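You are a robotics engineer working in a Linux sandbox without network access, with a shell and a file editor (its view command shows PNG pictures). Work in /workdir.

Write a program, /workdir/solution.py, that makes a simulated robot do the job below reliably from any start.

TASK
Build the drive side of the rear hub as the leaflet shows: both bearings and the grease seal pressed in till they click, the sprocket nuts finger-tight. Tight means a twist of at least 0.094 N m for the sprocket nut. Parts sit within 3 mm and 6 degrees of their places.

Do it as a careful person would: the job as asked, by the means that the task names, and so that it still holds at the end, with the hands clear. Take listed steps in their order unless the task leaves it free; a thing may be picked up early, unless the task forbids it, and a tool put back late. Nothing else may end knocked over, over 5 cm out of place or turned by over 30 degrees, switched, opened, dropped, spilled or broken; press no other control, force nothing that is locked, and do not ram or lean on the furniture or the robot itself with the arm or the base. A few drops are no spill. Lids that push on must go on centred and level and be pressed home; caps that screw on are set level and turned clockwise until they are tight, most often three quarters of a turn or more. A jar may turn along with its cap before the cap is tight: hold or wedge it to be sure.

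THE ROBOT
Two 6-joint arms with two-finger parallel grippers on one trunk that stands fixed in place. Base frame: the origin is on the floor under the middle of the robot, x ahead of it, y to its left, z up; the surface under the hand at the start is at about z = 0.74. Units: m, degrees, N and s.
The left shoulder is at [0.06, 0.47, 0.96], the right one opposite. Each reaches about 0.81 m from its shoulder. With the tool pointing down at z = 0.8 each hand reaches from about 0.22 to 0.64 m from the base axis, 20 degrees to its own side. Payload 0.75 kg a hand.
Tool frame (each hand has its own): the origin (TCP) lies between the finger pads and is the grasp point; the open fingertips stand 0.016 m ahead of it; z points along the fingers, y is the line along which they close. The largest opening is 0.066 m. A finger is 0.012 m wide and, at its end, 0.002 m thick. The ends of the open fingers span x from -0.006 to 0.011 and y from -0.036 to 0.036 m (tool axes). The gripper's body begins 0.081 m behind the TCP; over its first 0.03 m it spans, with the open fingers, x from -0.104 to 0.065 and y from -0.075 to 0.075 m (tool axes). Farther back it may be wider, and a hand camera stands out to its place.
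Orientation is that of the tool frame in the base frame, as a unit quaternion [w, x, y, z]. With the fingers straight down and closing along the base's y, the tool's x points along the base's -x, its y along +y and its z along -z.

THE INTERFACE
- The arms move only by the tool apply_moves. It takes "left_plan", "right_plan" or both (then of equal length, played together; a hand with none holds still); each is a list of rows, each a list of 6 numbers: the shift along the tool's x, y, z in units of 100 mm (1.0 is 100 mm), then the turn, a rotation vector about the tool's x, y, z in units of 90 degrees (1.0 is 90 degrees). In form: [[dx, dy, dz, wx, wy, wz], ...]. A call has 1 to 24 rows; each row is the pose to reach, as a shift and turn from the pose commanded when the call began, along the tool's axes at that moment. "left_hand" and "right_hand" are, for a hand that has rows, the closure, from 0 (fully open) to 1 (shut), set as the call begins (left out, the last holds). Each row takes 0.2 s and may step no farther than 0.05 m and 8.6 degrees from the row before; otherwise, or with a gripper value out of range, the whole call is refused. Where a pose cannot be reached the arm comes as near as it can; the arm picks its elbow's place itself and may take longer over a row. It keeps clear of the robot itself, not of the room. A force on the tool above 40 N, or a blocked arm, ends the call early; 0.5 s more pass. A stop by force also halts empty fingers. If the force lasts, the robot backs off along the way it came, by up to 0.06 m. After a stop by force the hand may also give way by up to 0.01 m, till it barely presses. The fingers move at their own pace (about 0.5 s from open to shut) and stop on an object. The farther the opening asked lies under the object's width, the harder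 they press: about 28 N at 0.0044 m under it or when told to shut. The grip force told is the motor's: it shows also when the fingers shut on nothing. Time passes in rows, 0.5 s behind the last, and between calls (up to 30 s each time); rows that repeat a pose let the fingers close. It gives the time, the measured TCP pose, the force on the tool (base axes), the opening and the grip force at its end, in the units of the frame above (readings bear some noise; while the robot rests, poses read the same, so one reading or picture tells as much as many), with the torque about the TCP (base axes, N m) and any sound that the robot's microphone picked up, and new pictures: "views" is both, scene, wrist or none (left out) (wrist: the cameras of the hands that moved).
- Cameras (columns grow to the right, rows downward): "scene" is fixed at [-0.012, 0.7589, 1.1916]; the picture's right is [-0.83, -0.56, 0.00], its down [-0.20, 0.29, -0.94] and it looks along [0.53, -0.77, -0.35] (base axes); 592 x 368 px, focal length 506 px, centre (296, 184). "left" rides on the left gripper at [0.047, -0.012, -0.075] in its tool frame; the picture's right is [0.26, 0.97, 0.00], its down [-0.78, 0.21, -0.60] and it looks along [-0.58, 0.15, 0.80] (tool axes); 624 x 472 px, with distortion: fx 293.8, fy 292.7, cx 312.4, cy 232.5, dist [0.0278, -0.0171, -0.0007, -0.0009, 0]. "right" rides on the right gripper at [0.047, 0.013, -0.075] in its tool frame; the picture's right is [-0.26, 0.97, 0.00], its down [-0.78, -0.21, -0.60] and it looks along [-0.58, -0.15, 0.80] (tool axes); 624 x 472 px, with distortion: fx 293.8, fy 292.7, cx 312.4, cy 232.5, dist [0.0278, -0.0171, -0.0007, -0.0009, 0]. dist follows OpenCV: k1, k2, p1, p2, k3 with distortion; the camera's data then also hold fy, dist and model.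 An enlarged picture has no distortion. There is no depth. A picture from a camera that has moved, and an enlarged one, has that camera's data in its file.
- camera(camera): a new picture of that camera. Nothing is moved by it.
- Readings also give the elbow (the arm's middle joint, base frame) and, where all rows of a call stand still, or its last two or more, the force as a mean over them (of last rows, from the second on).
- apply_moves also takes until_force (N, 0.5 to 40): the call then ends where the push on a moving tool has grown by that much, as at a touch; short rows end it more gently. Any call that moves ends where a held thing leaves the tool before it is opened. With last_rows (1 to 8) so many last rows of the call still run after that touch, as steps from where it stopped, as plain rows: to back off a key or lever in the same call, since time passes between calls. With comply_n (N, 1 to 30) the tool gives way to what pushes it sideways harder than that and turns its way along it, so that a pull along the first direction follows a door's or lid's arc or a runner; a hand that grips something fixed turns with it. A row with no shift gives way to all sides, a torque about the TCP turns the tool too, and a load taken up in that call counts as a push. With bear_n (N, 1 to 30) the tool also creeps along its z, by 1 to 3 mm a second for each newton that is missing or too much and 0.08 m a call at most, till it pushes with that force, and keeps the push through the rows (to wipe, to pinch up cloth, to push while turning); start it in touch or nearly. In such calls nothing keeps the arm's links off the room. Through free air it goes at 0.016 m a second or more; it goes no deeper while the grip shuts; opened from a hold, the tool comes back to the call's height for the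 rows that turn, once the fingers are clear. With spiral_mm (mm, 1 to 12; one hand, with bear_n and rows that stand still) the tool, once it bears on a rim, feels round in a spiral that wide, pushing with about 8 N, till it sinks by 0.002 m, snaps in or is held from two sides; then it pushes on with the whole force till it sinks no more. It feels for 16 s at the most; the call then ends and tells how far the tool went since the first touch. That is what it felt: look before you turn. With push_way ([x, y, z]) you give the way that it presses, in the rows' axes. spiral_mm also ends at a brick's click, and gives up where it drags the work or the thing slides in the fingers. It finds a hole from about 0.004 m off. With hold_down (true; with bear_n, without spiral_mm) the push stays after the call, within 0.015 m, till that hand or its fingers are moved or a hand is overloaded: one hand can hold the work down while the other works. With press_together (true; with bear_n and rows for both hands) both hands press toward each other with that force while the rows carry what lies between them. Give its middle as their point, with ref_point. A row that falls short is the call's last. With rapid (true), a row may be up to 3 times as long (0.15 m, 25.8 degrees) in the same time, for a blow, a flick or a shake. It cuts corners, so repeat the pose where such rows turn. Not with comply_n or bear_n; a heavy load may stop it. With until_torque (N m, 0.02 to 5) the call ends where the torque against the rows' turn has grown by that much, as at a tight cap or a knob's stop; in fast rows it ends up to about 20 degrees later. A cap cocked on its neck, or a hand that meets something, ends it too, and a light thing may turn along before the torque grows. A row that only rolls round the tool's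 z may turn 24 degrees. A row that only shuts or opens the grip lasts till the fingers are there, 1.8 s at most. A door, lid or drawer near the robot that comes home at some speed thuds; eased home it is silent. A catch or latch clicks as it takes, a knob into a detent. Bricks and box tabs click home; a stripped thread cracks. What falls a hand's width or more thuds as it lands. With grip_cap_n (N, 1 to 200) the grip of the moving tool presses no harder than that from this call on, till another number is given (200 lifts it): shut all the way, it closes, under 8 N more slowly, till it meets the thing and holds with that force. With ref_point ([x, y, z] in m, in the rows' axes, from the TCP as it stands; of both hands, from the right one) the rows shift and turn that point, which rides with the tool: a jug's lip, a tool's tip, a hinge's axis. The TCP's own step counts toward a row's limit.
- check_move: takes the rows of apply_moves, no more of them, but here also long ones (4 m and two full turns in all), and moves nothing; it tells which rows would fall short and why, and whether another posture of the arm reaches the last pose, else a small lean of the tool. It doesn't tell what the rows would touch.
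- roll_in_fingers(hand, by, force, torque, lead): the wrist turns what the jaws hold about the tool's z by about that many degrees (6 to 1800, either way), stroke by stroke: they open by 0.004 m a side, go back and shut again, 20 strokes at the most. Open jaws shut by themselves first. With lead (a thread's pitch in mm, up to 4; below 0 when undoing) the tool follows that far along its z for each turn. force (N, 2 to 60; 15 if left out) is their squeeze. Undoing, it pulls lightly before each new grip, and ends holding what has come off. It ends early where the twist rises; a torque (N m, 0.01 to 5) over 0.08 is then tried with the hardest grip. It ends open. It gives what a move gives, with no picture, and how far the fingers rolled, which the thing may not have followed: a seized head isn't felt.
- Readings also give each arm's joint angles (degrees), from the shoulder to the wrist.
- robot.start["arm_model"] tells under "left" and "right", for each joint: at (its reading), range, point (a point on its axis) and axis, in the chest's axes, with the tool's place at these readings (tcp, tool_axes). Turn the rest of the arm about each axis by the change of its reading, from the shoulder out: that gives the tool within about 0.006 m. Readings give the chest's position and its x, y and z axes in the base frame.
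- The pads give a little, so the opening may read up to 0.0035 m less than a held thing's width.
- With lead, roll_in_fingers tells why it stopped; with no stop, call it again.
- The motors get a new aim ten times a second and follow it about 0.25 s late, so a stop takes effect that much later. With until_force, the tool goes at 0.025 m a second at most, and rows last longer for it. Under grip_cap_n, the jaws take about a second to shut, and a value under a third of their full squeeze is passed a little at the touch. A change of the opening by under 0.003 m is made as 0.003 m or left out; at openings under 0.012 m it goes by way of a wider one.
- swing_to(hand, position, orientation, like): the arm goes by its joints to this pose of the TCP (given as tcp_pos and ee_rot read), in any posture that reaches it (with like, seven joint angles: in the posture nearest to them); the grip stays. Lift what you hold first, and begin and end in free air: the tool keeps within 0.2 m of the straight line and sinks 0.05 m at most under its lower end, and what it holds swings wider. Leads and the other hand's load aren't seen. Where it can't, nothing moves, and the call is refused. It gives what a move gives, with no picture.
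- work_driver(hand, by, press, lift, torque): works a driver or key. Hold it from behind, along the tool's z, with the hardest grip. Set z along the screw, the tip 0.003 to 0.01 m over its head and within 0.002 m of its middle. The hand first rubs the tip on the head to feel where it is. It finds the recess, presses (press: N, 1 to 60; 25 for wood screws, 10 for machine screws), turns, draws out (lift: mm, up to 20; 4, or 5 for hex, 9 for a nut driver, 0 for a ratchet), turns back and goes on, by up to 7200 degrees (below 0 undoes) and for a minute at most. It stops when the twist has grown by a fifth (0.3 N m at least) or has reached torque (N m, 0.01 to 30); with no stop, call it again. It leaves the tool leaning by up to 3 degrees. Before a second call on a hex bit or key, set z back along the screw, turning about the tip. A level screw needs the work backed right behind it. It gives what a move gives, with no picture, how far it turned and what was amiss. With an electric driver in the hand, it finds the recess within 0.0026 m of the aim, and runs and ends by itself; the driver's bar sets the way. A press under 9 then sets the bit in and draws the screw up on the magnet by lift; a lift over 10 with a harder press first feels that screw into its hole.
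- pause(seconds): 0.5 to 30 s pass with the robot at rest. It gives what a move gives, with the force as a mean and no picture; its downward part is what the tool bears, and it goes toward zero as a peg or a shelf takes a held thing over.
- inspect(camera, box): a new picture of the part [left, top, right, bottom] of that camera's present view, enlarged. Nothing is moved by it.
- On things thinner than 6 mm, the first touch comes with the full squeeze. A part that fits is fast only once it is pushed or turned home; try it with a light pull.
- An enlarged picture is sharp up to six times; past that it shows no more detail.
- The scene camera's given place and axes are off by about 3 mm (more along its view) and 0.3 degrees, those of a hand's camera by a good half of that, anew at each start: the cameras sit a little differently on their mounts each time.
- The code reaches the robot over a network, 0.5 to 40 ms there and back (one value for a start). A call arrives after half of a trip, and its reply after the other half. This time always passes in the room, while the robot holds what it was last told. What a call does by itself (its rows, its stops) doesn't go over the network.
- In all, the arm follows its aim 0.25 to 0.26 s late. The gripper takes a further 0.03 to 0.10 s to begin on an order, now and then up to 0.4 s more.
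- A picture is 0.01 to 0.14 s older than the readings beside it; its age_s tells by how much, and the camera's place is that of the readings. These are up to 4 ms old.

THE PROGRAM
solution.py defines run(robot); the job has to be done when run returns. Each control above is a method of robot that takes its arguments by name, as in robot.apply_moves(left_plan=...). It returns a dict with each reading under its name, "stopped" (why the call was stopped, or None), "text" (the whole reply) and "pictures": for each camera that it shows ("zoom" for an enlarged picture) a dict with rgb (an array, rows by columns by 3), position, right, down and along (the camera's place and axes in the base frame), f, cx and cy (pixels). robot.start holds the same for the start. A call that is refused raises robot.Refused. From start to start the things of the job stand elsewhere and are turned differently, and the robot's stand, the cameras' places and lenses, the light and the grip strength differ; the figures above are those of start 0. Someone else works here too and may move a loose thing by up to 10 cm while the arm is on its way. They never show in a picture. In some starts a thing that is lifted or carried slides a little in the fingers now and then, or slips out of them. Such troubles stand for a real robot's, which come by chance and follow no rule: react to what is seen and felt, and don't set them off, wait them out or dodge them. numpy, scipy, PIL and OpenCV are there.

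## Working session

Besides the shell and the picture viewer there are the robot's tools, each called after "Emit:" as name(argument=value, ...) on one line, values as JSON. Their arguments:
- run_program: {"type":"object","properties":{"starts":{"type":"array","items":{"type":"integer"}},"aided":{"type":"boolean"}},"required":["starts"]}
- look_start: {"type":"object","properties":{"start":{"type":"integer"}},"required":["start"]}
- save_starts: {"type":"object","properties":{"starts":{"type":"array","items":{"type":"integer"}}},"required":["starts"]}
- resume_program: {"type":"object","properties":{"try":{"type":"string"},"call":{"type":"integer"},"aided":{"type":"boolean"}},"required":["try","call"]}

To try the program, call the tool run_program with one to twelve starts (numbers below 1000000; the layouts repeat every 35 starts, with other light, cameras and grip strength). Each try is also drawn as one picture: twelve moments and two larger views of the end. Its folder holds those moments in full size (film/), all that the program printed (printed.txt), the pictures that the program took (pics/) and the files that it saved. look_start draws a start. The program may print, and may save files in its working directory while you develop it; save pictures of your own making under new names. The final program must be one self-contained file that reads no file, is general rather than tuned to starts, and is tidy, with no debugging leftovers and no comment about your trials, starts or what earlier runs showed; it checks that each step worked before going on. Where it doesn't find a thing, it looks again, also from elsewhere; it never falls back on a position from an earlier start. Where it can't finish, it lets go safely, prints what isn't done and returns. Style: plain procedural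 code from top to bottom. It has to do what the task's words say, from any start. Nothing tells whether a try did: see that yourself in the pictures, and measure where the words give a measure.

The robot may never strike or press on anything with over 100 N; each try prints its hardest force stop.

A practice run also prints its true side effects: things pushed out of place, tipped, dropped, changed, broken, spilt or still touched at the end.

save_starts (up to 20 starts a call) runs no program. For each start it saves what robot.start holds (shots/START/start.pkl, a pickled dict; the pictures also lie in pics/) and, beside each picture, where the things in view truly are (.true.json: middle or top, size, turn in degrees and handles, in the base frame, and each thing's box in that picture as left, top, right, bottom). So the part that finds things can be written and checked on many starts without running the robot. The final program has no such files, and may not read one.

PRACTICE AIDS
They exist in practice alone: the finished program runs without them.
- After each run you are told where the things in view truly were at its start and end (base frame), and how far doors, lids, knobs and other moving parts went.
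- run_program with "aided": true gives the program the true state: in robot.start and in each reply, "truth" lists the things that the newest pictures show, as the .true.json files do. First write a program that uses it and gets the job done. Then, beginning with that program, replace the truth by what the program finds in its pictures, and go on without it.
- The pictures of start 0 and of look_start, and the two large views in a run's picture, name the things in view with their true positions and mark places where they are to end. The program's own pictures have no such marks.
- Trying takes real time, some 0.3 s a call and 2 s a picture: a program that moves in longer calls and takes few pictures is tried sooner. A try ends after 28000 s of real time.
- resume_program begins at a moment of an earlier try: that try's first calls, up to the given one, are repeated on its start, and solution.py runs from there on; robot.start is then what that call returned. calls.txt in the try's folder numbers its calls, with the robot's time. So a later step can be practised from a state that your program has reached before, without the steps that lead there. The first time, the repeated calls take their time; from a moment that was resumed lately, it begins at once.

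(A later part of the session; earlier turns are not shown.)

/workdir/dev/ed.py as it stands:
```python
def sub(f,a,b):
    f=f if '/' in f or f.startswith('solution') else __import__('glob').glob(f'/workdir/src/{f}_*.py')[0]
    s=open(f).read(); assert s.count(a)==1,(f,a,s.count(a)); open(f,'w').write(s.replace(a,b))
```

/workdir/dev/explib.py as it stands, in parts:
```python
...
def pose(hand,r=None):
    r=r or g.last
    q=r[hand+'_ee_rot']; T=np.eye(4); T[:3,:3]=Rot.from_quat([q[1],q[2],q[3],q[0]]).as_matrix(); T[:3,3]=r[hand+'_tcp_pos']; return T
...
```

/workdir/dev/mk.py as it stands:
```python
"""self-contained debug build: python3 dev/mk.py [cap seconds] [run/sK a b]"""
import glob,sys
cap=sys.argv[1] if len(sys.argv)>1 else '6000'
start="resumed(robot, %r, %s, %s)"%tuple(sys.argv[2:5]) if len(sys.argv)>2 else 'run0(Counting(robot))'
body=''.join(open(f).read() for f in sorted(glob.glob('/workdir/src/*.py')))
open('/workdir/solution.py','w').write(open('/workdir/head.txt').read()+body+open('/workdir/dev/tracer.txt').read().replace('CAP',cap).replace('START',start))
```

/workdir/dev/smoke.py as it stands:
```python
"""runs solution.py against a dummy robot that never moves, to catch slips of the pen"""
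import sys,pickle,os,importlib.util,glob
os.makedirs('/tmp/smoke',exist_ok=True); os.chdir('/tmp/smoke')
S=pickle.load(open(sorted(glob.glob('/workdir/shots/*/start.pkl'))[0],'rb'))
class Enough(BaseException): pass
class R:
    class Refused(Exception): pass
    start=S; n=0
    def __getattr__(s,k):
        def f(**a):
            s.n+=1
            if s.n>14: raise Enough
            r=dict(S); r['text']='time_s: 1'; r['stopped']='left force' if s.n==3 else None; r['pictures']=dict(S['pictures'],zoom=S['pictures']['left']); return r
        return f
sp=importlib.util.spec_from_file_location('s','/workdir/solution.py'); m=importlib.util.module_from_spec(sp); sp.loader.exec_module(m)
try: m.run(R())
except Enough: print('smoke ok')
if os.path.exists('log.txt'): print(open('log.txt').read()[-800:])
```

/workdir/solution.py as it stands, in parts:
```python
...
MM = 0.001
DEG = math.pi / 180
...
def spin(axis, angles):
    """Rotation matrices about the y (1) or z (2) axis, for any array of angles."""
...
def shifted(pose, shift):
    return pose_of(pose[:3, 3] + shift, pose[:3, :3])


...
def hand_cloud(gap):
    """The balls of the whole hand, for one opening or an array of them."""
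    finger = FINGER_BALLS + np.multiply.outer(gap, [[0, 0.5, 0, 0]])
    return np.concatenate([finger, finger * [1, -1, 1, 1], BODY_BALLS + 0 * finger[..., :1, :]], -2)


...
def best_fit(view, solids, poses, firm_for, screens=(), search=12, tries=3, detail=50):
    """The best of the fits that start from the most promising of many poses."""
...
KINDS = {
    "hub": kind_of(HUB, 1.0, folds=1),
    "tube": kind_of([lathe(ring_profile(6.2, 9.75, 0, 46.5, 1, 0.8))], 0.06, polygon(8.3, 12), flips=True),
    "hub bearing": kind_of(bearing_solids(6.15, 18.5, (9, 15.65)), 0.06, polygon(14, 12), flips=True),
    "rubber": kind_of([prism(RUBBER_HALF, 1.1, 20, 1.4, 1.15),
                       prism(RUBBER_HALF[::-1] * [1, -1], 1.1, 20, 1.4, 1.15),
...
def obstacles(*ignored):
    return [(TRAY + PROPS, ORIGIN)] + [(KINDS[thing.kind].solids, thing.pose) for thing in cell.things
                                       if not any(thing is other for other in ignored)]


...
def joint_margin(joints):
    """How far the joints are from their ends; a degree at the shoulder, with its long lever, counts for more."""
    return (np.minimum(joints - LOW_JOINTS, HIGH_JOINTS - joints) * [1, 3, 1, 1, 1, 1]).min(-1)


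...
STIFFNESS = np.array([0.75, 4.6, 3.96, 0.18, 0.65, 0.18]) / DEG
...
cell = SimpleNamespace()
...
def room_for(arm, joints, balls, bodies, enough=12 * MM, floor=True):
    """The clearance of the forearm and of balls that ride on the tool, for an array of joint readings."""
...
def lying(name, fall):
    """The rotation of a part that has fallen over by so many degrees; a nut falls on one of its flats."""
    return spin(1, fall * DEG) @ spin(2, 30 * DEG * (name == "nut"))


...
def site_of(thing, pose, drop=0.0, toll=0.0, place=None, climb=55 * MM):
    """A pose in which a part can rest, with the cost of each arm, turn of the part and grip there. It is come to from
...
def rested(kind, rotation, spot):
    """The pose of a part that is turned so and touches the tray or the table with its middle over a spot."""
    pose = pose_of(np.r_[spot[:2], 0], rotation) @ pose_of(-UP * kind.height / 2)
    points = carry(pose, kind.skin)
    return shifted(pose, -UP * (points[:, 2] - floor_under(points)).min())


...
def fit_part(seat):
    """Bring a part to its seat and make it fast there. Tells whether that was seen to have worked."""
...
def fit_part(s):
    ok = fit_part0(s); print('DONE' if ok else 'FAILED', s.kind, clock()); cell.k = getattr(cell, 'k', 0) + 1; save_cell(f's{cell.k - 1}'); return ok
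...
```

```bash
cd /workdir/dev; export OMP_NUM_THREADS=1; cat > /tmp/e2.py <<'E'
from ed import sub
sub('60','''    return 1.4 * DEG * (elbow + 1.1 * wrist + 0.4 * tcp) + (KINDS[thing.kind].mass if thing else 0) * 9.81 * tcp / STIFFNESS[1]
''','''    weight = KINDS[thing.kind].mass * 9.81 if thing else 0.0
    return 1.4 * DEG * (elbow + 1.1 * wrist + 0.4 * tcp) + weight * tcp / STIFFNESS[1]
''')
sub('72','''        return best_fit(view, kind.solids, poses, firm_for, screens, doubt * scale, 3, 50 if doubt > 0.5 * kind.reach else 120)
''','''        return best_fit(view, kind.solids, poses, firm_for, screens, doubt * scale, 3,
                        50 if doubt > 0.5 * kind.reach else 120)
''')
sub('72','''    return [name for name in KINDS if sum(thing.kind == name for thing in cell.things) < {"rubber": 4, "nut": 4}.get(name, 1)]
''','''    return [name for name in KINDS
            if sum(thing.kind == name for thing in cell.things) < (4 if name in ("rubber", "nut") else 1)]
''')
sub('75','''                    for toe, tooth, cost in ((-2, 0, 0), (1.5, 0.5, 6)) for across in (np.arange(17) + tooth) * 360 / 34), [])
''','''                    for toe, tooth, cost in ((-2, 0, 0), (1.5, 0.5, 6))
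                    for across in (np.arange(17) + tooth) * 360 / 34), [])
''')
sub('75','''    return [site_of(thing, shifted(rested(kind, spin(2, yaw * DEG) @ lying(thing.kind, fall), spot), above), toll=1.0 * on_side)
            for spot in free_spots(thing, 5 if on_side else 10) for yaw in yaws]
''','''    poses = [rested(kind, spin(2, yaw * DEG) @ lying(thing.kind, fall), spot)
             for spot in free_spots(thing, 5 if on_side else 10) for yaw in yaws]
    return [site_of(thing, shifted(pose, above), toll=1.0 * on_side) for pose in poses]
''')
sub('80','''        return joint_margin(joints)[0] > -1 * DEG and room_for(arm, joints, hand_cloud(arm.gap), obstacles(thing))[0] > -3 * MM
''','''        room = room_for(arm, joints, hand_cloud(arm.gap), obstacles(thing))[0]
        return joint_margin(joints)[0] > -1 * DEG and room > -3 * MM
''')
sub('90','''        behind = [thing for thing in cell.things if thing.kind == "nut" and thing.pose[0, 3] > 95 * MM > abs(thing.pose[1, 3])]
''','''        behind = [thing for thing in cell.things
                  if thing.kind == "nut" and thing.pose[0, 3] > 95 * MM > abs(thing.pose[1, 3])]
''')
s=open('tracer.txt').read()
a=s.index("        if s.kind == 'carrier':\n"); b=s.index("        if not fit_part(s): break")
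open('tracer.txt','w').write(s[:a]+s[b:])
E
PYTHONPATH=. python3 /tmp/e2.py; python3 lint.py | grep -v "unused local\| in top"; timeout 300 python3 smoke.py | tail -3; cd ..; python3 dev/mk.py 6000; cp solution.py dev/sol_083.py; rm -rf src_083; cp -r src src_083; tail -12 solution.py | cut -c1-150; cat src/85_nuts.py
```

```text
unused globals []
2612 lines; []
  !! 454 apply_moves left force
     at ['follow', 'travel', 'look_down_on', 'search', 'search_again', 'find_again'] right [0.282, -0.0599, 1.0854] [61.5, 24.6, 0.0, 50.4, 0.1, 105.7, 61.1] [0.5, 1.5, 0.3] 0.066

    for arm in cell.arms: arm.read_mount = None
    prepare_grips()
    cell.blocked = 0
    for s in SEATS[a:b]:
        if not fit_part(s): break
def run(robot):
    LOG.t0 = time.time()
    with open('log.txt', 'w', buffering=1) as f, contextlib.redirect_stdout(f):
        try: run0(Counting(robot))
        except Exception: traceback.print_exc(file=f)
    L = open('log.txt').read().splitlines()
    print(f"real {time.time() - LOG.t0:.0f} done {sum(l.startswith('DONE') for l in L)} |", L[-1][:150] if L else '')


# ---------------------------------------------------------------- turning nuts
# The studs lie too far off for an upright tool, so the hand leans, and swings about the stud stroke by stroke.

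FACE = 60 * DEG
NUT_OPENING = 21 * MM
PITCH = 1.25 * MM
THREAD = 7.7 * MM
TIGHT = 0.094
# Kinds of stroke: its length and the bank of the jaws, in degrees, and how much worse it is than the first.
STROKES = [(60, 0, 0), (52, 0, 0.7), (44, 0, 1.5), (44, -6, 4), (44, 6, 4), (44, -10, 5), (44, 10, 5)]


def plan_strokes(nut, foot):
    """The best arm and grip for turning a nut that ends with its foot at a point, and the bearings of the jaws at the
    two ends of a stroke. Shut jaws set a nut square to them, so any stroke of well over half a face will do."""
    level, _, costs = map(np.array, zip(*pinches(13, (3, 4.5), (5.5,), tilts=range(0, 67, 3))))
    balls, bodies, best, plan = hand_cloud(NUT_OPENING), obstacles(nut), np.inf, None
    for (span, bank, toll), arm in itertools.product(STROKES, cell.arms):
        if toll >= best:
            break
        grips = pose_of(UP * 6 * MM, turn([bank * DEG, 0, 0])) @ pose_of(-UP * 6 * MM) @ level
        bearings = (np.arange(0, 360, 4)[:, None] - np.linspace(0, span, 9)) * DEG
        ways = np.array([[pose_of(foot, spin(2, bearing)) for bearing in stroke] for stroke in bearings])
        tools = (ways @ grips[:, None, None]).reshape(-1, 9, 4, 4)
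        cost = toll + np.repeat(4 * costs, len(ways)) + posture_cost(arm, tools[:, ::4], 13 * MM).max(1)
        sights = foot + np.linspace(0.1, 0.9, 17)[:, None, None] * ((tools[:, 4] @ arm.mount)[:, :3, 3] - foot)
        cost += 3 * ((np.hypot(sights[..., 0], sights[..., 1]) < 20 * MM) & (sights[..., 2] < 125 * MM)).any(0)
        for k in np.argsort(cost):
            if cost[k] >= best:
                break
            joints = joints_for(arm.true, tools[k])
            if joint_margin(joints).min() > 3 * DEG and np.abs(np.diff(joints, axis=0)).max() < 0.5 * span * DEG:
                room = room_for(arm, joints, balls, bodies, 2 * MM).min()
                if room > -3 * MM and cost[k] + 2 - room / MM < best:
                    best, plan = cost[k] + 2 - room / MM, (arm, grips[k // len(ways)], *bearings[k % len(ways), [0, -1]])
    return plan


def see_nut(arm, nut, base, stud):
    """Measure how a nut stands on its stud, and from that how the carrier has turned. Tells whether it is there."""
    foot, along = carry(base.pose, stud), unit(np.cross(UP, carry(base.pose, stud)))
    view = look(arm, foot + UP * 8 * MM, 22 * MM)
    firm = firmness(np.array([1.5, 1.5, 3]) * MM, np.array([1, 1, 10]) * DEG)
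    for play in (0, 3.5, -3.5):
        poses = [pose_of(foot + (UP * rise + along * play) * MM, spin(2, yaw * DEG))
                 for rise in (0, 3, 6, 9) for yaw in range(0, 60, 15)]
        found = best_fit(view, KINDS["nut"].solids, poses, lambda _: firm, obstacles(nut), view.focal[0] * 0.025)
        print('   nut', round(found.share, 2), np.round((found.pose[:3, 3] - foot) / MM, 1), round(bearing_of(found.pose[:3, 0]) / DEG % 60), round(wrapped(bearing_of(found.pose[:3, 3]), 90 * DEG) / DEG, 1))  #D
        if found.share > 0.6:
            turn_base(base, (found.pose[:3, 3] - foot) @ along / (50 * MM))
            nut.pose = found.pose
            return True
    return False


def screw_down(nut, base, stud):
    """Turn a nut down its stud until the shut jaws slip round it. Tells whether it ended low and tight."""
    plan = plan_strokes(nut, carry(base.pose, stud))
    if plan is None:
        return False
    arm, grasp, first, last = plan
    sprocket = next(thing for thing in cell.things if thing.kind == "sprocket")
    anchor, at = inverse(grasp)[:3, 3], (first + last) / 2
    print('== screw', arm.hand, np.round(nut.pose[:2, 3] / MM), round(first / DEG % 360), round((first - last) / DEG), 'tilt', round(angle_between(grasp[:3, 2], -UP) / DEG), 'bank', round(grasp[2, 1] / DEG), 'toe', round(carry(grasp, TOES)[:, 2].min() / MM, 1))  #D

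    def astray():
        """The way from the nut to where it is with the carrier in the middle of its play."""
        proper = 50 * MM * heading(round(bearing_of(nut.pose[:3, 3]) / (90 * DEG)) * 90 * DEG)
        return (base.pose[:3, 3] + proper - nut.pose[:3, 3]) * [1, 1, 0]

    def tool_for(bearing, rise=0.0):
        return pose_of(nut.pose[:3, 3] + astray().clip(-0.8 * MM, 0.8 * MM) + UP * rise, spin(2, bearing)) @ grasp

    def height():
        return nut.pose[2, 3] - carry(base.pose, stud)[2]

    def past_square(bearing):
        return wrapped(bearing_of(nut.pose[:3, 0]) - bearing, FACE)

    def swing(end, gap, push=0.0):
        nonlocal at
        bearings, at = np.linspace(at, end, 1 + math.ceil(abs(end - at) / (7.6 * DEG))), end
        follow(arm, [within_reach(arm, tool_for(bearing)) for bearing in bearings], gap > 0,
               bearing_load(arm, anchor, push), **open_to(arm, gap))

    def stroke(start, end):
        swing(start, NUT_OPENING)
        settle(arm, tool_for(start), anchor, 1.6 * MM, 1.4 * MM, tries=3)
        swing(end, 0.0, 1.5 * (height() > 6 * MM))
        nut.pose = shifted(nut.pose, -UP * np.clip(height(), 0, PITCH * FACE / (2 * math.pi)))

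    def seen():
        swing((first + last) / 2, NUT_OPENING)
        return see_nut(arm, nut, base, stud)

    def holds_fast():
        """A tight nut stays behind the jaws. Its twist shows as they open: the torque drops, and the hand's joint
        springs back unless that sticks."""
        end = min(np.arange(last, first - 8 * DEG, DEG), key=lambda end: abs(past_square(end) - 18 * DEG))
        stroke(min(first, end + 18 * DEG), end)
        before, wound, torque, gripped = bearing_of(nut.pose[:3, 0]), arm.joints[5], arm.wrench[5], arm.gap > 11 * MM
        g0 = arm.gap  #D
        grip(arm, NUT_OPENING)
        twist = max((arm.joints[5] - wound) * STIFFNESS[5] / -grasp[2, 2], torque - arm.wrench[5] - 0.06)
        print('   twist', round((arm.joints[5] - wound) * STIFFNESS[5] / -grasp[2, 2], 2), round(torque - arm.wrench[5], 2), round(past_square(end) / DEG), round(g0 / MM, 1))  #D
        return seen() and gripped and abs(past_square(before)) < 6 * DEG and twist > TIGHT

    def draw_to_middle():
        square = np.clip(at + past_square(at), last, first)
        stroke(square, square)
        settle(arm, shifted(tool_for(square), 0.7 * astray()), anchor, 0.6 * MM, 2 * MM, tries=5)
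        grip(arm, NUT_OPENING)
        print('   centre')  #D

    take_turn(arm)
    travel(arm, within_reach(arm, tool_for(at, 30 * MM)), **open_to(arm, WIDEST))
    register(arm, sprocket, carry(base.pose, stud))
    if not see_nut(arm, nut, base, stud):
        cell.failures.append(tool_for(at))
        return False
    grip(arm, NUT_OPENING)
    slide(arm, tool_for(at), pace=5 * MM)
    tight, idle = False, 0
    while idle < 6 and not tight:
        start, before = min(first, last + 5 * DEG + past_square(last + 5 * DEG) % FACE), height()
        for _ in range(math.ceil(np.clip(height() / PITCH + 0.2, 0.3, 0.99) * 2 * math.pi / FACE)):
            stroke(start, last)
            start = first
        if not seen():
            break
        idle += height() > before - 0.4 * PITCH
        tight = height() < 1.2 * MM and holds_fast()
    for _ in range(3):
        if tight and np.linalg.norm(astray()) > 1.5 * MM:
            draw_to_middle()
            seen()
    slide(arm, tool_for(at, 45 * MM), pace=7 * MM)
    grip(arm, WIDEST)
    cell.failures += [] if tight else [tool_for(first), tool_for(last)]
    return tight
```

```bash
cd /workdir/dev; OMP_NUM_THREADS=1 timeout 300 python3 smoke.py 2>&1 | head -5 | cut -c1-150; cd ..; cmp solution.py dev/sol_083.py && echo same
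```

```text
smoke ok
  !! 3 apply_moves left force
     at ['follow', 'travel', 'park', 'take_stock', 'take_stock', 'run'] right [0.282, -0.0599, 1.0854] [61.5, 24.6, 0.0, 50.4, 0.1, 105.7, 61.1] [0.5,

same
```

Emit:
run_program(starts=[111,112,113,114,115,116,117,118,119,120,121,122])

```text
start 111: the program ran to its end; ended at 2387 s after 1424 calls; force stops 0; side effects: none; picture: runs/083_start111/film.png
truly, at the start (base frame, m): distance tube middle [0.589, 0.118, 0.772], turned 14.0 degrees; sealing ring middle [0.55, 0.3, 0.765], turned -90.0 degrees; cush rubber middle [0.291, 0.099, 0.759], turned -119.0 degrees; cush rubber middle [0.445, 0.212, 0.759], turned -90.0 degrees; cush rubber middle [0.466, 0.324, 0.759], turned 172.0 degrees; cush rubber middle [0.474, 0.14, 0.759], turned 175.0 degrees; flanged sleeve middle [0.293, 0.02, 0.756], turned -19.0 degrees; sprocket carrier middle [0.542, -0.168, 0.769], turned 92.0 degrees; axle collar middle [0.4, 0.161, 0.759], turned -18.0 degrees; rear sprocket middle [0.373, -0.27, 0.762], turned -90.0 degrees; hub bearing middle [0.546, 0.347, 0.755], turned -77.0 degrees; carrier bearing middle [0.514, -0.34, 0.755], turned -149.0 degrees; grease seal middle [0.319, -0.214, 0.753], turned -105.0 degrees; sprocket nut middle [0.318, 0.235, 0.754], turned 137.0 degrees; sprocket nut middle [0.568, 0.151, 0.754], turned -13.0 degrees; sprocket nut middle [0.354, 0.121, 0.754], turned 151.0 degrees
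truly, at the end (base frame, m): distance tube middle [0.48, 0.002, 0.798], turned -47.0 degrees; sealing ring middle [0.48, 0.002, 0.83], turned -14.0 degrees; cush rubber middle [0.525, 0.0, 0.819], turned -1.0 degrees; cush rubber middle [0.482, 0.047, 0.819], turned 89.0 degrees; cush rubber middle [0.435, 0.004, 0.819], turned 179.0 degrees; flanged sleeve middle [0.48, 0.002, 0.841], turned -69.0 degrees; sprocket carrier middle [0.481, 0.002, 0.837], turned 87.0 degrees; axle collar middle [0.48, 0.002, 0.859], turned -158.0 degrees; rear sprocket middle [0.481, 0.002, 0.842], turned 87.0 degrees; hub bearing middle [0.48, 0.002, 0.828], turned 117.0 degrees; grease seal middle [0.481, 0.002, 0.853], turned 14.0 degrees; sprocket nut middle [0.431, 0.005, 0.85], turned -29.0 degrees; sprocket nut middle [0.531, 0.0, 0.85], turned -62.0 degrees; sprocket nut middle [0.478, -0.048, 0.85], turned -48.0 degrees; bearing driver middle [0.34, 0.301, 0.78], turned -90.0 degrees
real 4345 done 17 | The drive side of the hub is built.

start 112: the program ran to its end; ended at 2527 s after 1593 calls; force stops 0; side effects: none; picture: runs/083_start112/film.png
truly, at the start (base frame, m): distance tube middle [0.5, 0.465, 0.772], turned -2.0 degrees; sealing ring middle [0.65, 0.45, 0.765], turned -90.0 degrees; cush rubber middle [0.565, 0.293, 0.759], turned -106.0 degrees; cush rubber middle [0.379, 0.268, 0.755], turned -3.0 degrees; cush rubber middle [0.587, 0.487, 0.759], turned -5.0 degrees; cush rubber middle [0.429, 0.511, 0.759], turned 68.0 degrees; flanged sleeve middle [0.428, 0.185, 0.756], turned 43.0 degrees; sprocket carrier middle [0.625, -0.035, 0.769], turned -90.0 degrees; axle collar middle [0.452, 0.278, 0.759], turned 133.0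 degrees; rear sprocket middle [0.473, -0.12, 0.762], turned -90.0 degrees; hub bearing middle [0.659, 0.32, 0.755], turned -179.0 degrees; carrier bearing middle [0.5, -0.004, 0.755], turned 46.0 degrees; grease seal middle [0.618, -0.174, 0.753], turned -74.0 degrees; sprocket nut middle [0.456, 0.053, 0.754], turned -148.0 degrees; sprocket nut middle [0.396, 0.375, 0.754], turned 81.0 degrees; sprocket nut middle [0.532, 0.417, 0.754], turned 24.0 degrees
truly, at the end (base frame, m): sprocket carrier middle [0.58, 0.151, 0.837], turned 178.0 degrees; axle collar middle [0.58, 0.151, 0.859], turned 43.0 degrees; rear sprocket middle [0.581, 0.151, 0.842], turned -92.0 degrees; grease seal middle [0.58, 0.151, 0.853], turned -81.0 degrees; sprocket nut middle [0.579, 0.101, 0.85], turned 152.0 degrees; sprocket nut middle [0.63, 0.149, 0.85], turned -5.0 degrees; bearing driver middle [0.44, 0.45, 0.78], turned -90.0 degrees
real 4047 done 17 | The drive side of the hub is built.

start 113: the program ran to its end; ended at 2889 s after 1669 calls; force stops 1, the hardest at 40 N; side effects: none; picture: runs/083_start113/film.png
truly, at the start (base frame, m): distance tube middle [0.512, 0.193, 0.772], turned 51.0 degrees; sealing ring middle [0.55, 0.3, 0.765], turned -90.0 degrees; cush rubber middle [0.415, 0.134, 0.759], turned 111.0 degrees; cush rubber middle [0.357, 0.221, 0.759], turned -27.0 degrees; cush rubber middle [0.445, 0.274, 0.759], turned -90.0 degrees; cush rubber middle [0.445, 0.336, 0.759], turned -90.0 degrees; flanged sleeve middle [0.596, 0.213, 0.756], turned 150.0 degrees; sprocket carrier middle [0.545, -0.21, 0.769], turned 162.0 degrees; axle collar middle [0.577, 0.113, 0.759], turned -11.0 degrees; rear sprocket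 middle [0.373, -0.27, 0.762], turned -90.0 degrees; hub bearing middle [0.607, 0.313, 0.753], turned -47.0 degrees; carrier bearing middle [0.507, -0.413, 0.746], turned -178.0 degrees; grease seal middle [0.379, -0.168, 0.753], turned 130.0 degrees; sprocket nut middle [0.598, 0.025, 0.754], turned -15.0 degrees; sprocket nut middle [0.297, 0.006, 0.754], turned -64.0 degrees; sprocket nut middle [0.303, 0.143, 0.754], turned 78.0 degrees
truly, at the end (base frame, m): distance tube middle [0.48, 0.001, 0.798], turned 127.0 degrees; sealing ring middle [0.48, 0.001, 0.83], turned -155.0 degrees; cush rubber middle [0.481, 0.046, 0.819], turned 89.0 degrees; cush rubber middle [0.435, 0.003, 0.819], turned 179.0 degrees; cush rubber middle [0.478, -0.044, 0.819], turned -91.0 degrees; cush rubber middle [0.524, 0.001, 0.819], turned -1.0 degrees; flanged sleeve middle [0.48, 0.002, 0.841], turned 132.0 degrees; sprocket carrier middle [0.48, 0.002, 0.837], turned 89.0 degrees; axle collar middle [0.48, 0.002, 0.859], turned 18.0 degrees; rear sprocket middle [0.48, 0.002, 0.842], turned 89.0 degrees; hub bearing middle [0.48, 0.001, 0.828], turned -32.0 degrees; grease seal middle [0.48, 0.002, 0.853], turned -160.0 degrees; sprocket nut middle [0.53, 0.001, 0.85], turned -113.0 degrees; sprocket nut middle [0.479, -0.048, 0.85], turned -173.0 degrees; sprocket nut middle [0.481, 0.052, 0.85], turned -1.0 degrees; sprocket nut middle [0.43, 0.003, 0.85], turned -94.0 degrees
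real 4428 done 17 | The drive side of the hub is built.

start 114: the program ran to its end; ended at 2443 s after 1515 calls; force stops 0; side effects: none; picture: runs/083_start114/film.png
truly, at the start (base frame, m): distance tube middle [0.589, 0.349, 0.772], turned -174.0 degrees; sealing ring middle [0.6, 0.4, 0.765], turned -90.0 degrees; cush rubber middle [0.566, 0.239, 0.759], turned -152.0 degrees; cush rubber middle [0.495, 0.312, 0.759], turned -90.0 degrees; cush rubber middle [0.495, 0.374, 0.759], turned -90.0 degrees; cush rubber middle [0.316, 0.383, 0.754], turned 8.0 degrees; flanged sleeve middle [0.463, 0.436, 0.756], turned -53.0 degrees; sprocket carrier middle [0.575, -0.085, 0.769], turned -90.0 degrees; axle collar middle [0.357, 0.157, 0.759], turned -146.0 degrees; rear sprocket middle [0.423, -0.17, 0.762], turned -90.0 degrees; hub bearing middle [0.633, 0.277, 0.755], turned 75.0 degrees; carrier bearing middle [0.61, -0.215, 0.755], turned -90.0 degrees; grease seal middle [0.549, -0.225, 0.753], turned 158.0 degrees; sprocket nut middle [0.665, 0.112, 0.746], turned -133.0 degrees; sprocket nut middle [0.371, -0.008, 0.754], turned 67.0 degrees; sprocket nut middle [0.327, 0.091, 0.746], turned -137.0 degrees
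truly, at the end (base frame, m): sprocket carrier middle [0.529, 0.101, 0.837], turned 89.0 degrees; axle collar middle [0.529, 0.101, 0.859], turned -76.0 degrees; rear sprocket middle [0.529, 0.101, 0.842], turned -91.0 degrees; grease seal middle [0.529, 0.101, 0.853], turned 21.0 degrees; sprocket nut middle [0.579, 0.1, 0.85], turned -171.0 degrees; sprocket nut middle [0.479, 0.102, 0.85], turned -20.0 degrees; sprocket nut middle [0.528, 0.051, 0.85], turned -15.0 degrees; sprocket nut middle [0.53, 0.151, 0.85], turned -8.0 degrees; bearing driver middle [0.39, 0.4, 0.78], turned -90.0 degrees
real 3982 done 17 | The drive side of the hub is built.

start 115: the program ran to its end; ended at 2358 s after 1458 calls; force stops 0; side effects: none; picture: runs/083_start115/film.png
truly, at the start (base frame, m): distance tube middle [0.321, 0.227, 0.772], turned -16.0 degrees; sealing ring middle [0.55, 0.45, 0.765], turned -90.0 degrees; cush rubber middle [0.327, 0.318, 0.759], turned 151.0 degrees; cush rubber middle [0.384, 0.374, 0.759], turned 180.0 degrees; cush rubber middle [0.612, 0.214, 0.754], turned 178.0 degrees; cush rubber middle [0.445, 0.486, 0.759], turned -90.0 degrees; flanged sleeve middle [0.41, 0.442, 0.756], turned 37.0 degrees; sprocket carrier middle [0.555, -0.041, 0.769], turned -50.0 degrees; axle collar middle [0.297, 0.384, 0.759], turned -89.0 degrees; rear sprocket middle [0.373, -0.12, 0.762], turned -90.0 degrees; hub bearing middle [0.555, 0.397, 0.755], turned 65.0 degrees; carrier bearing middle [0.56, -0.165, 0.755], turned -90.0 degrees; grease seal middle [0.485, -0.165, 0.753], turned -90.0 degrees; sprocket nut middle [0.381, 0.508, 0.754], turned -30.0 degrees; sprocket nut middle [0.554, 0.334, 0.754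], turned 153.0 degrees; sprocket nut middle [0.312, 0.181, 0.754], turned 12.0 degrees
truly, at the end (base frame, m): sprocket carrier middle [0.48, 0.15, 0.837], turned 179.0 degrees; axle collar middle [0.48, 0.15, 0.859], turned -164.0 degrees; rear sprocket middle [0.48, 0.151, 0.842], turned 179.0 degrees; grease seal middle [0.48, 0.15, 0.853], turned 169.0 degrees; sprocket nut middle [0.53, 0.149, 0.85], turned -178.0 degrees; sprocket nut middle [0.481, 0.2, 0.85], turned 54.0 degrees; sprocket nut middle [0.479, 0.1, 0.85], turned -141.0 degrees; sprocket nut middle [0.43, 0.151, 0.85], turned -68.0 degrees; bearing driver middle [0.34, 0.45, 0.78], turned -90.0 degrees; rear hub middle [0.48, 0.15, 0.813], turned -90.0 degrees; hub job board middle [0.445, 0.15, 0.754], turned -90.0 degrees
real 3947 done 17 | The drive side of the hub is built.

start 116: the program ran to its end; ended at 2124 s after 1296 calls; force stops 0; side effects: none; picture: runs/083_start116/film.png
truly, at the start (base frame, m): distance tube middle [0.261, 0.117, 0.75], turned -90.0 degrees; sealing ring middle [0.55, 0.4, 0.765], turned -90.0 degrees; cush rubber middle [0.467, 0.243, 0.759], turned -171.0 degrees; cush rubber middle [0.445, 0.312, 0.759], turned -90.0 degrees; cush rubber middle [0.445, 0.374, 0.759], turned -90.0 degrees; cush rubber middle [0.415, 0.44, 0.759], turned 75.0 degrees; flanged sleeve middle [0.345, 0.211, 0.756], turned 96.0 degrees; sprocket carrier middle [0.549, -0.092, 0.769], turned -92.0 degrees; axle collar middle [0.34, 0.142, 0.759], turned 128.0 degrees; rear sprocket middle [0.373, -0.17, 0.762], turned -90.0 degrees; hub bearing middle [0.4, 0.259, 0.755], turned 131.0 degrees; carrier bearing middle [0.605, -0.205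, 0.753], turned -144.0 degrees; grease seal middle [0.433, -0.251, 0.753], turned 87.0 degrees; sprocket nut middle [0.348, 0.342, 0.754], turned -56.0 degrees; sprocket nut middle [0.309, 0.197, 0.754], turned 96.0 degrees; sprocket nut middle [0.339, 0.033, 0.754], turned -176.0 degrees
truly, at the end (base frame, m): sprocket carrier middle [0.481, 0.1, 0.837], turned -91.0 degrees; axle collar middle [0.481, 0.1, 0.859], turned 127.0 degrees; rear sprocket middle [0.481, 0.1, 0.842], turned -1.0 degrees; carrier bearing middle [0.481, 0.1, 0.843], turned -101.0 degrees; grease seal middle [0.481, 0.1, 0.853], turned 171.0 degrees; sprocket nut middle [0.531, 0.099, 0.85], turned 57.0 degrees; sprocket nut middle [0.48, 0.05, 0.85], turned -128.0 degrees; bearing driver middle [0.34, 0.4, 0.78], turned -90.0 degrees
real 3633 done 17 | The drive side of the hub is built.

start 117: the program ran to its end; ended at 2335 s after 1390 calls; force stops 0; side effects: none; picture: runs/083_start117/film.png
truly, at the start (base frame, m): distance tube middle [0.307, 0.104, 0.75], turned 91.0 degrees; sealing ring middle [0.6, 0.3, 0.765], turned -90.0 degrees; cush rubber middle [0.399, -0.126, 0.759], turned 7.0 degrees; cush rubber middle [0.596, 0.136, 0.759], turned -2.0 degrees; cush rubber middle [0.495, 0.274, 0.759], turned -90.0 degrees; cush rubber middle [0.495, 0.336, 0.759], turned -90.0 degrees; flanged sleeve middle [0.468, -0.128, 0.756], turned -47.0 degrees; sprocket carrier middle [0.575, -0.185, 0.769], turned -90.0 degrees; axle collar middle [0.359, 0.216, 0.759], turned -26.0 degrees; rear sprocket middle [0.423, -0.27, 0.762], turned -90.0 degrees; hub bearing middle [0.643, 0.233, 0.755], turned 60.0 degrees; carrier bearing middle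 [0.659, -0.293, 0.752], turned -19.0 degrees; grease seal middle [0.509, -0.345, 0.753], turned 106.0 degrees; sprocket nut middle [0.552, 0.112, 0.754], turned 124.0 degrees; sprocket nut middle [0.329, 0.056, 0.746], turned 94.0 degrees; sprocket nut middle [0.341, -0.08, 0.754], turned -101.0 degrees
truly, at the end (base frame, m): sprocket carrier middle [0.53, 0.001, 0.837], turned -92.0 degrees; axle collar middle [0.53, 0.001, 0.859], turned 94.0 degrees; rear sprocket middle [0.53, 0.002, 0.842], turned -2.0 degrees; grease seal middle [0.53, 0.001, 0.853], turned 51.0 degrees; sprocket nut middle [0.48, 0.003, 0.85], turned 101.0 degrees; sprocket nut middle [0.58, -0.001, 0.85], turned 69.0 degrees; sprocket nut middle [0.528, -0.049, 0.85], turned 139.0 degrees; bearing driver middle [0.39, 0.3, 0.78], turned -90.0 degrees
real 4056 done 17 | The drive side of the hub is built.

start 118: the program ran to its end; ended at 2193 s after 1365 calls; force stops 0; side effects: none; picture: runs/083_start118/film.png
truly, at the start (base frame, m): distance tube middle [0.378, 0.374, 0.772], turned -67.0 degrees; sealing ring middle [0.55, 0.5, 0.765], turned -90.0 degrees; cush rubber middle [0.276, 0.36, 0.756], turned 141.0 degrees; cush rubber middle [0.552, 0.399, 0.759], turned -2.0 degrees; cush rubber middle [0.469, 0.422, 0.759], turned -24.0 degrees; cush rubber middle [0.51, 0.56, 0.759], turned 80.0 degrees; flanged sleeve middle [0.284, 0.124, 0.753], turned 49.0 degrees; sprocket carrier middle [0.525, 0.015, 0.769], turned -90.0 degrees; axle collar middle [0.408, 0.545, 0.759], turned 60.0 degrees; rear sprocket middle [0.373, -0.07, 0.762], turned -90.0 degrees; hub bearing middle [0.584, 0.559, 0.755], turned 98.0 degrees; carrier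 bearing middle [0.506, -0.091, 0.755], turned 104.0 degrees; grease seal middle [0.474, -0.237, 0.744], turned 92.0 degrees; sprocket nut middle [0.423, 0.36, 0.754], turned 101.0 degrees; sprocket nut middle [0.377, 0.444, 0.754], turned 146.0 degrees; sprocket nut middle [0.53, 0.333, 0.754], turned -79.0 degrees
truly, at the end (base frame, m): sprocket carrier middle [0.48, 0.201, 0.837], turned 178.0 degrees; axle collar middle [0.48, 0.201, 0.859], turned 59.0 degrees; rear sprocket middle [0.48, 0.201, 0.842], turned 178.0 degrees; grease seal middle [0.48, 0.201, 0.853], turned 95.0 degrees; sprocket nut middle [0.482, 0.251, 0.85], turned -63.0 degrees; sprocket nut middle [0.53, 0.199, 0.85], turned -67.0 degrees; bearing driver middle [0.34, 0.5, 0.78], turned -90.0 degrees; rear hub middle [0.48, 0.2, 0.813], turned -90.0 degrees; hub job board middle [0.445, 0.2, 0.754], turned -90.0 degrees
real 3899 done 17 | The drive side of the hub is built.

start 119: the program ran to its end; ended at 2269 s after 1358 calls; force stops 0; side effects: none; picture: runs/083_start119/film.png
truly, at the start (base frame, m): distance tube middle [0.616, 0.168, 0.772], turned 54.0 degrees; sealing ring middle [0.6, 0.35, 0.765], turned -90.0 degrees; cush rubber middle [0.495, 0.2, 0.759], turned -90.0 degrees; cush rubber middle [0.495, 0.262, 0.759], turned -90.0 degrees; cush rubber middle [0.464, 0.373, 0.759], turned 28.0 degrees; cush rubber middle [0.343, 0.209, 0.759], turned -174.0 degrees; flanged sleeve middle [0.441, -0.084, 0.756], turned 49.0 degrees; sprocket carrier middle [0.575, -0.135, 0.769], turned -90.0 degrees; axle collar middle [0.426, 0.227, 0.759], turned 39.0 degrees; rear sprocket middle [0.423, -0.22, 0.762], turned -90.0 degrees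; hub bearing middle [0.609, 0.297, 0.755], turned -118.0 degrees; carrier bearing middle [0.489, -0.383, 0.746], turned -47.0 degrees; grease seal middle [0.53, -0.237, 0.753], turned -91.0 degrees; sprocket nut middle [0.348, -0.075, 0.754], turned 63.0 degrees; sprocket nut middle [0.393, 0.175, 0.754], turned 89.0 degrees; sprocket nut middle [0.35, 0.124, 0.754], turned -116.0 degrees
truly, at the end (base frame, m): sprocket carrier middle [0.529, 0.052, 0.837], turned -90.0 degrees; axle collar middle [0.529, 0.051, 0.859], turned -42.0 degrees; rear sprocket middle [0.529, 0.052, 0.842], turned -1.0 degrees; grease seal middle [0.529, 0.052, 0.853], turned -168.0 degrees; sprocket nut middle [0.528, 0.002, 0.85], turned -19.0 degrees; sprocket nut middle [0.579, 0.051, 0.85], turned -50.0 degrees; sprocket nut middle [0.529, 0.102, 0.85], turned -74.0 degrees; bearing driver middle [0.39, 0.35, 0.78], turned -90.0 degrees
real 3845 done 17 | The drive side of the hub is built.

start 120: the program ran to its end; ended at 2211 s after 1357 calls; force stops 0; side effects: none; picture: runs/083_start120/film.png
truly, at the start (base frame, m): distance tube middle [0.639, 0.207, 0.772], turned 59.0 degrees; sealing ring middle [0.6, 0.35, 0.765], turned -90.0 degrees; cush rubber middle [0.332, 0.262, 0.756], turned 163.0 degrees; cush rubber middle [0.553, 0.269, 0.759], turned 81.0 degrees; cush rubber middle [0.495, 0.324, 0.759], turned -90.0 degrees; cush rubber middle [0.495, 0.386, 0.759], turned -90.0 degrees; flanged sleeve middle [0.331, -0.054, 0.752], turned 85.0 degrees; sprocket carrier middle [0.575, -0.135, 0.769], turned -90.0 degrees; axle collar middle [0.485, 0.192, 0.759], turned 58.0 degrees; rear sprocket middle [0.423, -0.22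, 0.762], turned -90.0 degrees; hub bearing middle [0.337, 0.18, 0.754], turned 112.0 degrees; carrier bearing middle [0.44, -0.1, 0.755], turned 164.0 degrees; grease seal middle [0.589, -0.275, 0.753], turned -88.0 degrees; sprocket nut middle [0.341, 0.017, 0.754], turned -126.0 degrees; sprocket nut middle [0.434, 0.296, 0.754], turned 157.0 degrees; sprocket nut middle [0.39, 0.305, 0.754], turned -166.0 degrees
truly, at the end (base frame, m): sprocket carrier middle [0.531, 0.051, 0.837], turned -92.0 degrees; axle collar middle [0.53, 0.051, 0.859], turned 30.0 degrees; rear sprocket middle [0.531, 0.051, 0.842], turned -93.0 degrees; grease seal middle [0.531, 0.051, 0.853], turned -144.0 degrees; sprocket nut middle [0.533, 0.101, 0.85], turned -117.0 degrees; sprocket nut middle [0.481, 0.053, 0.85], turned 51.0 degrees; sprocket nut middle [0.581, 0.049, 0.85], turned 2.0 degrees; sprocket nut middle [0.529, 0.001, 0.85], turned 156.0 degrees; bearing driver middle [0.39, 0.35, 0.78], turned -90.0 degrees
real 3872 done 17 | The drive side of the hub is built.

start 121: the program ran to its end; ended at 2222 s after 1337 calls; force stops 0; side effects: none; picture: runs/083_start121/film.png
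truly, at the start (base frame, m): distance tube middle [0.56, 0.135, 0.772], turned -90.0 degrees; sealing ring middle [0.55, 0.3, 0.765], turned -90.0 degrees; cush rubber middle [0.336, -0.005, 0.759], turned 5.0 degrees; cush rubber middle [0.317, 0.2, 0.759], turned 33.0 degrees; cush rubber middle [0.42, 0.303, 0.759], turned -100.0 degrees; cush rubber middle [0.385, 0.353, 0.759], turned -88.0 degrees; flanged sleeve middle [0.337, -0.085, 0.756], turned 80.0 degrees; sprocket carrier middle [0.525, -0.185, 0.769], turned -90.0 degrees; axle collar middle [0.485, 0.365, 0.759], turned -144.0 degrees; rear sprocket middle [0.373, -0.27, 0.762], turned -90.0 degrees; hub bearing middle [0.453, 0.126, 0.755], turned -73.0 degrees; carrier bearing middle [0.598, -0.316, 0.755], turned -46.0 degrees; grease seal middle [0.309, -0.33, 0.753], turned 29.0 degrees; sprocket nut middle [0.327, 0.139, 0.754], turned 99.0 degrees; sprocket nut middle [0.281, -0.103, 0.745], turned 10.0 degrees; sprocket nut middle [0.502, 0.108, 0.754], turned 142.0 degrees
truly, at the end (base frame, m): distance tube middle [0.48, 0.001, 0.798], turned -90.0 degrees; sealing ring middle [0.48, 0.002, 0.83], turned -58.0 degrees; cush rubber middle [0.479, -0.043, 0.819], turned -91.0 degrees; cush rubber middle [0.436, 0.003, 0.819], turned 179.0 degrees; cush rubber middle [0.482, 0.047, 0.819], turned 88.0 degrees; cush rubber middle [0.526, 0.0, 0.819], turned -1.0 degrees; flanged sleeve middle [0.481, 0.002, 0.841], turned -128.0 degrees; sprocket carrier middle [0.48, 0.002, 0.837], turned -92.0 degrees; axle collar middle [0.48, 0.002, 0.859], turned 53.0 degrees; rear sprocket middle [0.481, 0.002, 0.842], turned 89.0 degrees; hub bearing middle [0.481, 0.002, 0.828], turned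 -14.0 degrees; grease seal middle [0.48, 0.002, 0.853], turned -131.0 degrees; sprocket nut middle [0.43, 0.004, 0.85], turned 104.0 degrees; sprocket nut middle [0.53, 0.001, 0.85], turned 53.0 degrees; sprocket nut middle [0.482, 0.052, 0.85], turned 113.0 degrees; sprocket nut middle [0.479, -0.048, 0.85], turned -156.0 degrees
real 3907 done 17 | The drive side of the hub is built.

start 122: the program ran to its end; ended at 3305 s after 595 calls; force stops 0; side effects: none; picture: runs/083_start122/film.png
truly, at the start (base frame, m): distance tube middle [0.731, 0.411, 0.75], turned -89.0 degrees; sealing ring middle [0.65, 0.35, 0.765], turned -90.0 degrees; cush rubber middle [0.545, 0.2, 0.759], turned -90.0 degrees; cush rubber middle [0.545, 0.262, 0.759], turned -90.0 degrees; cush rubber middle [0.454, 0.277, 0.759], turned -69.0 degrees; cush rubber middle [0.545, 0.386, 0.759], turned -90.0 degrees; flanged sleeve middle [0.481, 0.205, 0.756], turned 172.0 degrees; sprocket carrier middle [0.625, -0.135, 0.769], turned -90.0 degrees; axle collar middle [0.722, 0.268, 0.752], turned -89.0 degrees; rear sprocket middle [0.473, -0.22, 0.762], turned -90.0 degrees; hub bearing middle [0.384, 0.201, 0.753], turned 128.0 degrees; carrier bearing middle [0.659, -0.251, 0.755], turned 72.0 degrees; grease seal middle [0.515, -0.37, 0.744], turned 48.0 degrees; sprocket nut middle [0.671, 0.227, 0.754], turned -32.0 degrees; sprocket nut middle [0.626, 0.201, 0.754], turned 92.0 degrees; sprocket nut middle [0.404, 0.089, 0.754], turned -151.0 degrees
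truly, at the end (base frame, m): sealing ring middle [0.65, 0.35, 0.765], turned -90.0 degrees; cush rubber middle [0.537, 0.05, 0.819], turned 179.0 degrees; cush rubber middle [0.58, 0.007, 0.819], turned -89.0 degrees; cush rubber middle [0.472, 0.332, 0.759], turned -81.0 degrees; cush rubber middle [0.579, 0.094, 0.819], turned 91.0 degrees; flanged sleeve middle [0.481, 0.205, 0.756], turned 172.0 degrees; sprocket carrier middle [0.625, -0.135, 0.769], turned -90.0 degrees; axle collar middle [0.722, 0.268, 0.752], turned -89.0 degrees; rear sprocket middle [0.473, -0.22, 0.762], turned -90.0 degrees; hub bearing middle [0.58, 0.05, 0.828], turned -138.0 degrees; carrier bearing middle [0.659, -0.251, 0.755], turned 72.0 degrees; grease seal middle [0.515, -0.37, 0.744], turned 48.0 degrees; sprocket nut middle [0.671, 0.227, 0.754], turned -32.0 degrees; sprocket nut middle [0.626, 0.201, 0.754], turned 92.0 degrees; sprocket nut middle [0.404, 0.089, 0.754], turned -151.0 degrees; sprocket nut middle [0.404, -0.072, 0.754], turned -47.0 degrees
real 6020 done 5 | Not done: rubber, O-ring, sleeve, carrier, carrier bearing, seal, collar, sprocket, nut, nut, nut, nut
```

```bash
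cd /workdir; cut -c1-230 runs/083_start122/log.txt | sed -n 1,140p
```

```text
   doubt tube 0.85 [151. 361.   1.] -> tube 0.8 [152. 361.   1.]
   doubt sleeve 0.84 [-99. 155.   7.] -> sleeve 0.96 [-99. 155.   7.]
   doubt nut 0.84 [ 91. 177.   5.] -> nut 0.89 [ 92. 176.   5.]
   doubt hub bearing 0.84 [-196.  151.    4.] -> hub bearing 0.9 [-196.  151.    4.]
   doubt collar 0.76 [142. 219.   3.] -> collar 0.81 [142. 219.   3.]
STOCK True missing [] sim 366 real 1385 call 141 f0
carrier [46, -185, 20] t0 0.96 | sprocket [-107, -271, 13] t0 0.93 | seal [-64, -422, -5] t0 1.00 | carrier bearing [79, -302, 6] t0 0.92 | nut [-176, -122, 5] t0 0.91 | nut [-176, 40, 5] t0 0.90 | nut [46, 151, 5] t0 0.90 | rubbe
== tube left [128. 361.   1.] t 90 -> [-157.  -47.    0.] t 0 cost 3.4 2.2 tilt 33 57 w 19.5 rise 0
   doubt tube 0.86 [-155.  -48.   23.] -> tube 0.88 [-155.  -47.   23.]
   refound ['tube [-155, -47, 23] t0 0.88'] sim 408 real 1434 call 166 f3
== tube left [-155.  -47.    0.] t 0 -> [ 0.  0. 26.] t 0 cost 0.5 3.7 tilt 33 33 w 19.5 rise 26
   in [-0.4  0.5 -2.9] [  0.4  -0.  -10.6] 6.0
   rise 20.6 24.5
   seen tube 0.95 169 [0.1 0.4 3.  0.8 0.1 0. ]
DONE tube sim 455 real 1483 call 199 f11
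== hub bearing left [-193.  151.   -2.] t 25 -> [ 0.  0. 74.] t 0 cost 0.2 1.7 tilt 11 36 w 37.00000000000001 rise 10
  !! 209 apply_moves stopped in row 4 (left hand): the held thing left the tool; the commanded pose is now the measured one
   PICK FAILED 0.0 True
   refound ['hub bearing [-196, 151, 4] t24 0.90'] sim 476 real 1502 call 216 f12
== hub bearing left [-193.  151.   -2.] t 24 -> [ 0.  0. 74.] t 0 cost 0.4 1.7 tilt 19 36 w 37.00000000000001 rise 10
   in [ 0.5  0.  -1.6] [-0.7  0.7 -7.7] 6.0
   rise 7.9 8.5
   seen hub bearing 0.97 379 [0.1 0.1 1.6 0.2 0.5 0. ]
  !! 253 apply_moves heard: snap
   pressed 16 [ 0.6 -0.8  1.2  0.7 -1.3 -0.4]
   seen hub bearing 1.0 343 [-0.  -0.   0.2  0.1  0.1  0. ]
DONE hub bearing sim 531 real 1555 call 258 f22
== rubber left [-127.  227.    0.] t 0 -> [-0. 44. 61.] t 0 cost 0.3 2.2 tilt 27 27 w 27.5 rise 14
   PICK FAILED 35.9 False
   doubt rubber 0.58 [  20. -227.   11.] -> rubber 0.53 [  21. -227.   10.]
   refound [] sim 1658 real 3524 call 366 f23
== rubber left [-35. 150.   0.] t 0 -> [-44.  -0.  61.] t 0 cost 0.4 2.4 tilt 30 30 w 27.5 rise 14
   in [ 0.5  0.5 -0.9] [ 1.6  2.8 -4.5] 6.0
   rise 13.1 12.5
   seen rubber 0.86 387 [ 1.   0.2  0.8 -0.2  0.1 -0.5]
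DONE rubber sim 1712 real 3560 call 394 f31
== rubber left [-35. 336.   0.] t 0 -> [-0. 44. 61.] t 0 cost 0.9 3.3 tilt 21 21 w 27.5 rise 14
   PICK FAILED 35.9 False
   doubt rubber 0.64 [210. -44.   5.] -> rubber 0.0 [184. -85.  43.]
   doubt rubber 0.59 [-286.  178.    1.] -> rubber 0.0 [-268.  185.   22.]
   doubt rubber 0.58 [  28. -230.   10.] -> rubber 0.54 [  20. -226.   10.]
   refound ['rubber [-44, 323, 10] t0 0.95'] sim 2872 real 5313 call 504 f32
== rubber left [-44. 323.   0.] t 0 -> [-0. 44. 61.] t 0 cost 0.9 3.9 tilt 27 27 w 27.5 rise 14
   in [-0.2  0.9 -0.4] [-1.5  0.3 -3.9] 6.0
   rise 13.1 12.5
   seen rubber 0.82 375 [-0.9  0.3  0.9  0.2  0.1  0.6]
DONE rubber sim 2920 real 5349 call 532 f39
== rubber left [-35. 212.   0.] t 0 -> [  0. -44.  76.] t 15 cost 1.2 4.2 tilt 36 39 w 27.5 rise 4
   in [ 0.4  0.7 -2.6] [ 0.6  2.1 -5.3] 6.0
   rise 5.5 2.5
   seen rubber 0.89 327 [-0.3  1.3  0.8 -0.3 -0.   0.9]
DONE rubber sim 2949 real 5375 call 559 f47
Stopped by: time cap
Traceback (most recent call last):
  File "solution.py", line 2617, in run
    if fit_part(left[0]):
       ~~~~~~~~^^^^^^^^^
  File "solution.py", line 2688, in fit_part
    ok = fit_part0(s); print('DONE' if ok else 'FAILED', s.kind, clock()); cell.k = getattr(cell, 'k', 0) + 1; save_cell(f's{cell.k - 1}'); return ok
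  File "solution.py", line 2546, in fit_part
    search_again([seat.kind], [np.zeros(3)])
    ~~~~~~~~~~~~^^^^^^^^^^^^^^^^^^^^^^^^^^^^
  File "solution.py", line 1494, in search_again
    search(names, places, 1.2)
    ~~~~~~^^^^^^^^^^^^^^^^^^^^
  File "solution.py", line 1480, in search
    search_patch(arm, centre, hopes, keenness)
    ~~~~~~~~~~~~^^^^^^^^^^^^^^^^^^^^^^^^^^^^^^
  File "solution.py", line 1454, in search_patch
    found = identify(arm, rough, keen, names)
  File "solution.py", line 1434, in identify
    view = look(arm, middle, kind.reach + 12 * MM)
  File "solution.py", line 1035, in look
    view = view_of(cell.robot.inspect(camera=arm.hand, box=box)["pictures"]["zoom"])
                   ~~~~~~~~~~~~~~~~~~^^^^^^^^^^^^^^^^^^^^^^^^^^
  File "solution.py", line 2664, in g
    raise ValueError('time cap')
ValueError: time cap
Not done: rubber, O-ring, sleeve, carrier, carrier bearing, seal, collar, sprocket, nut, nut, nut, nut
```

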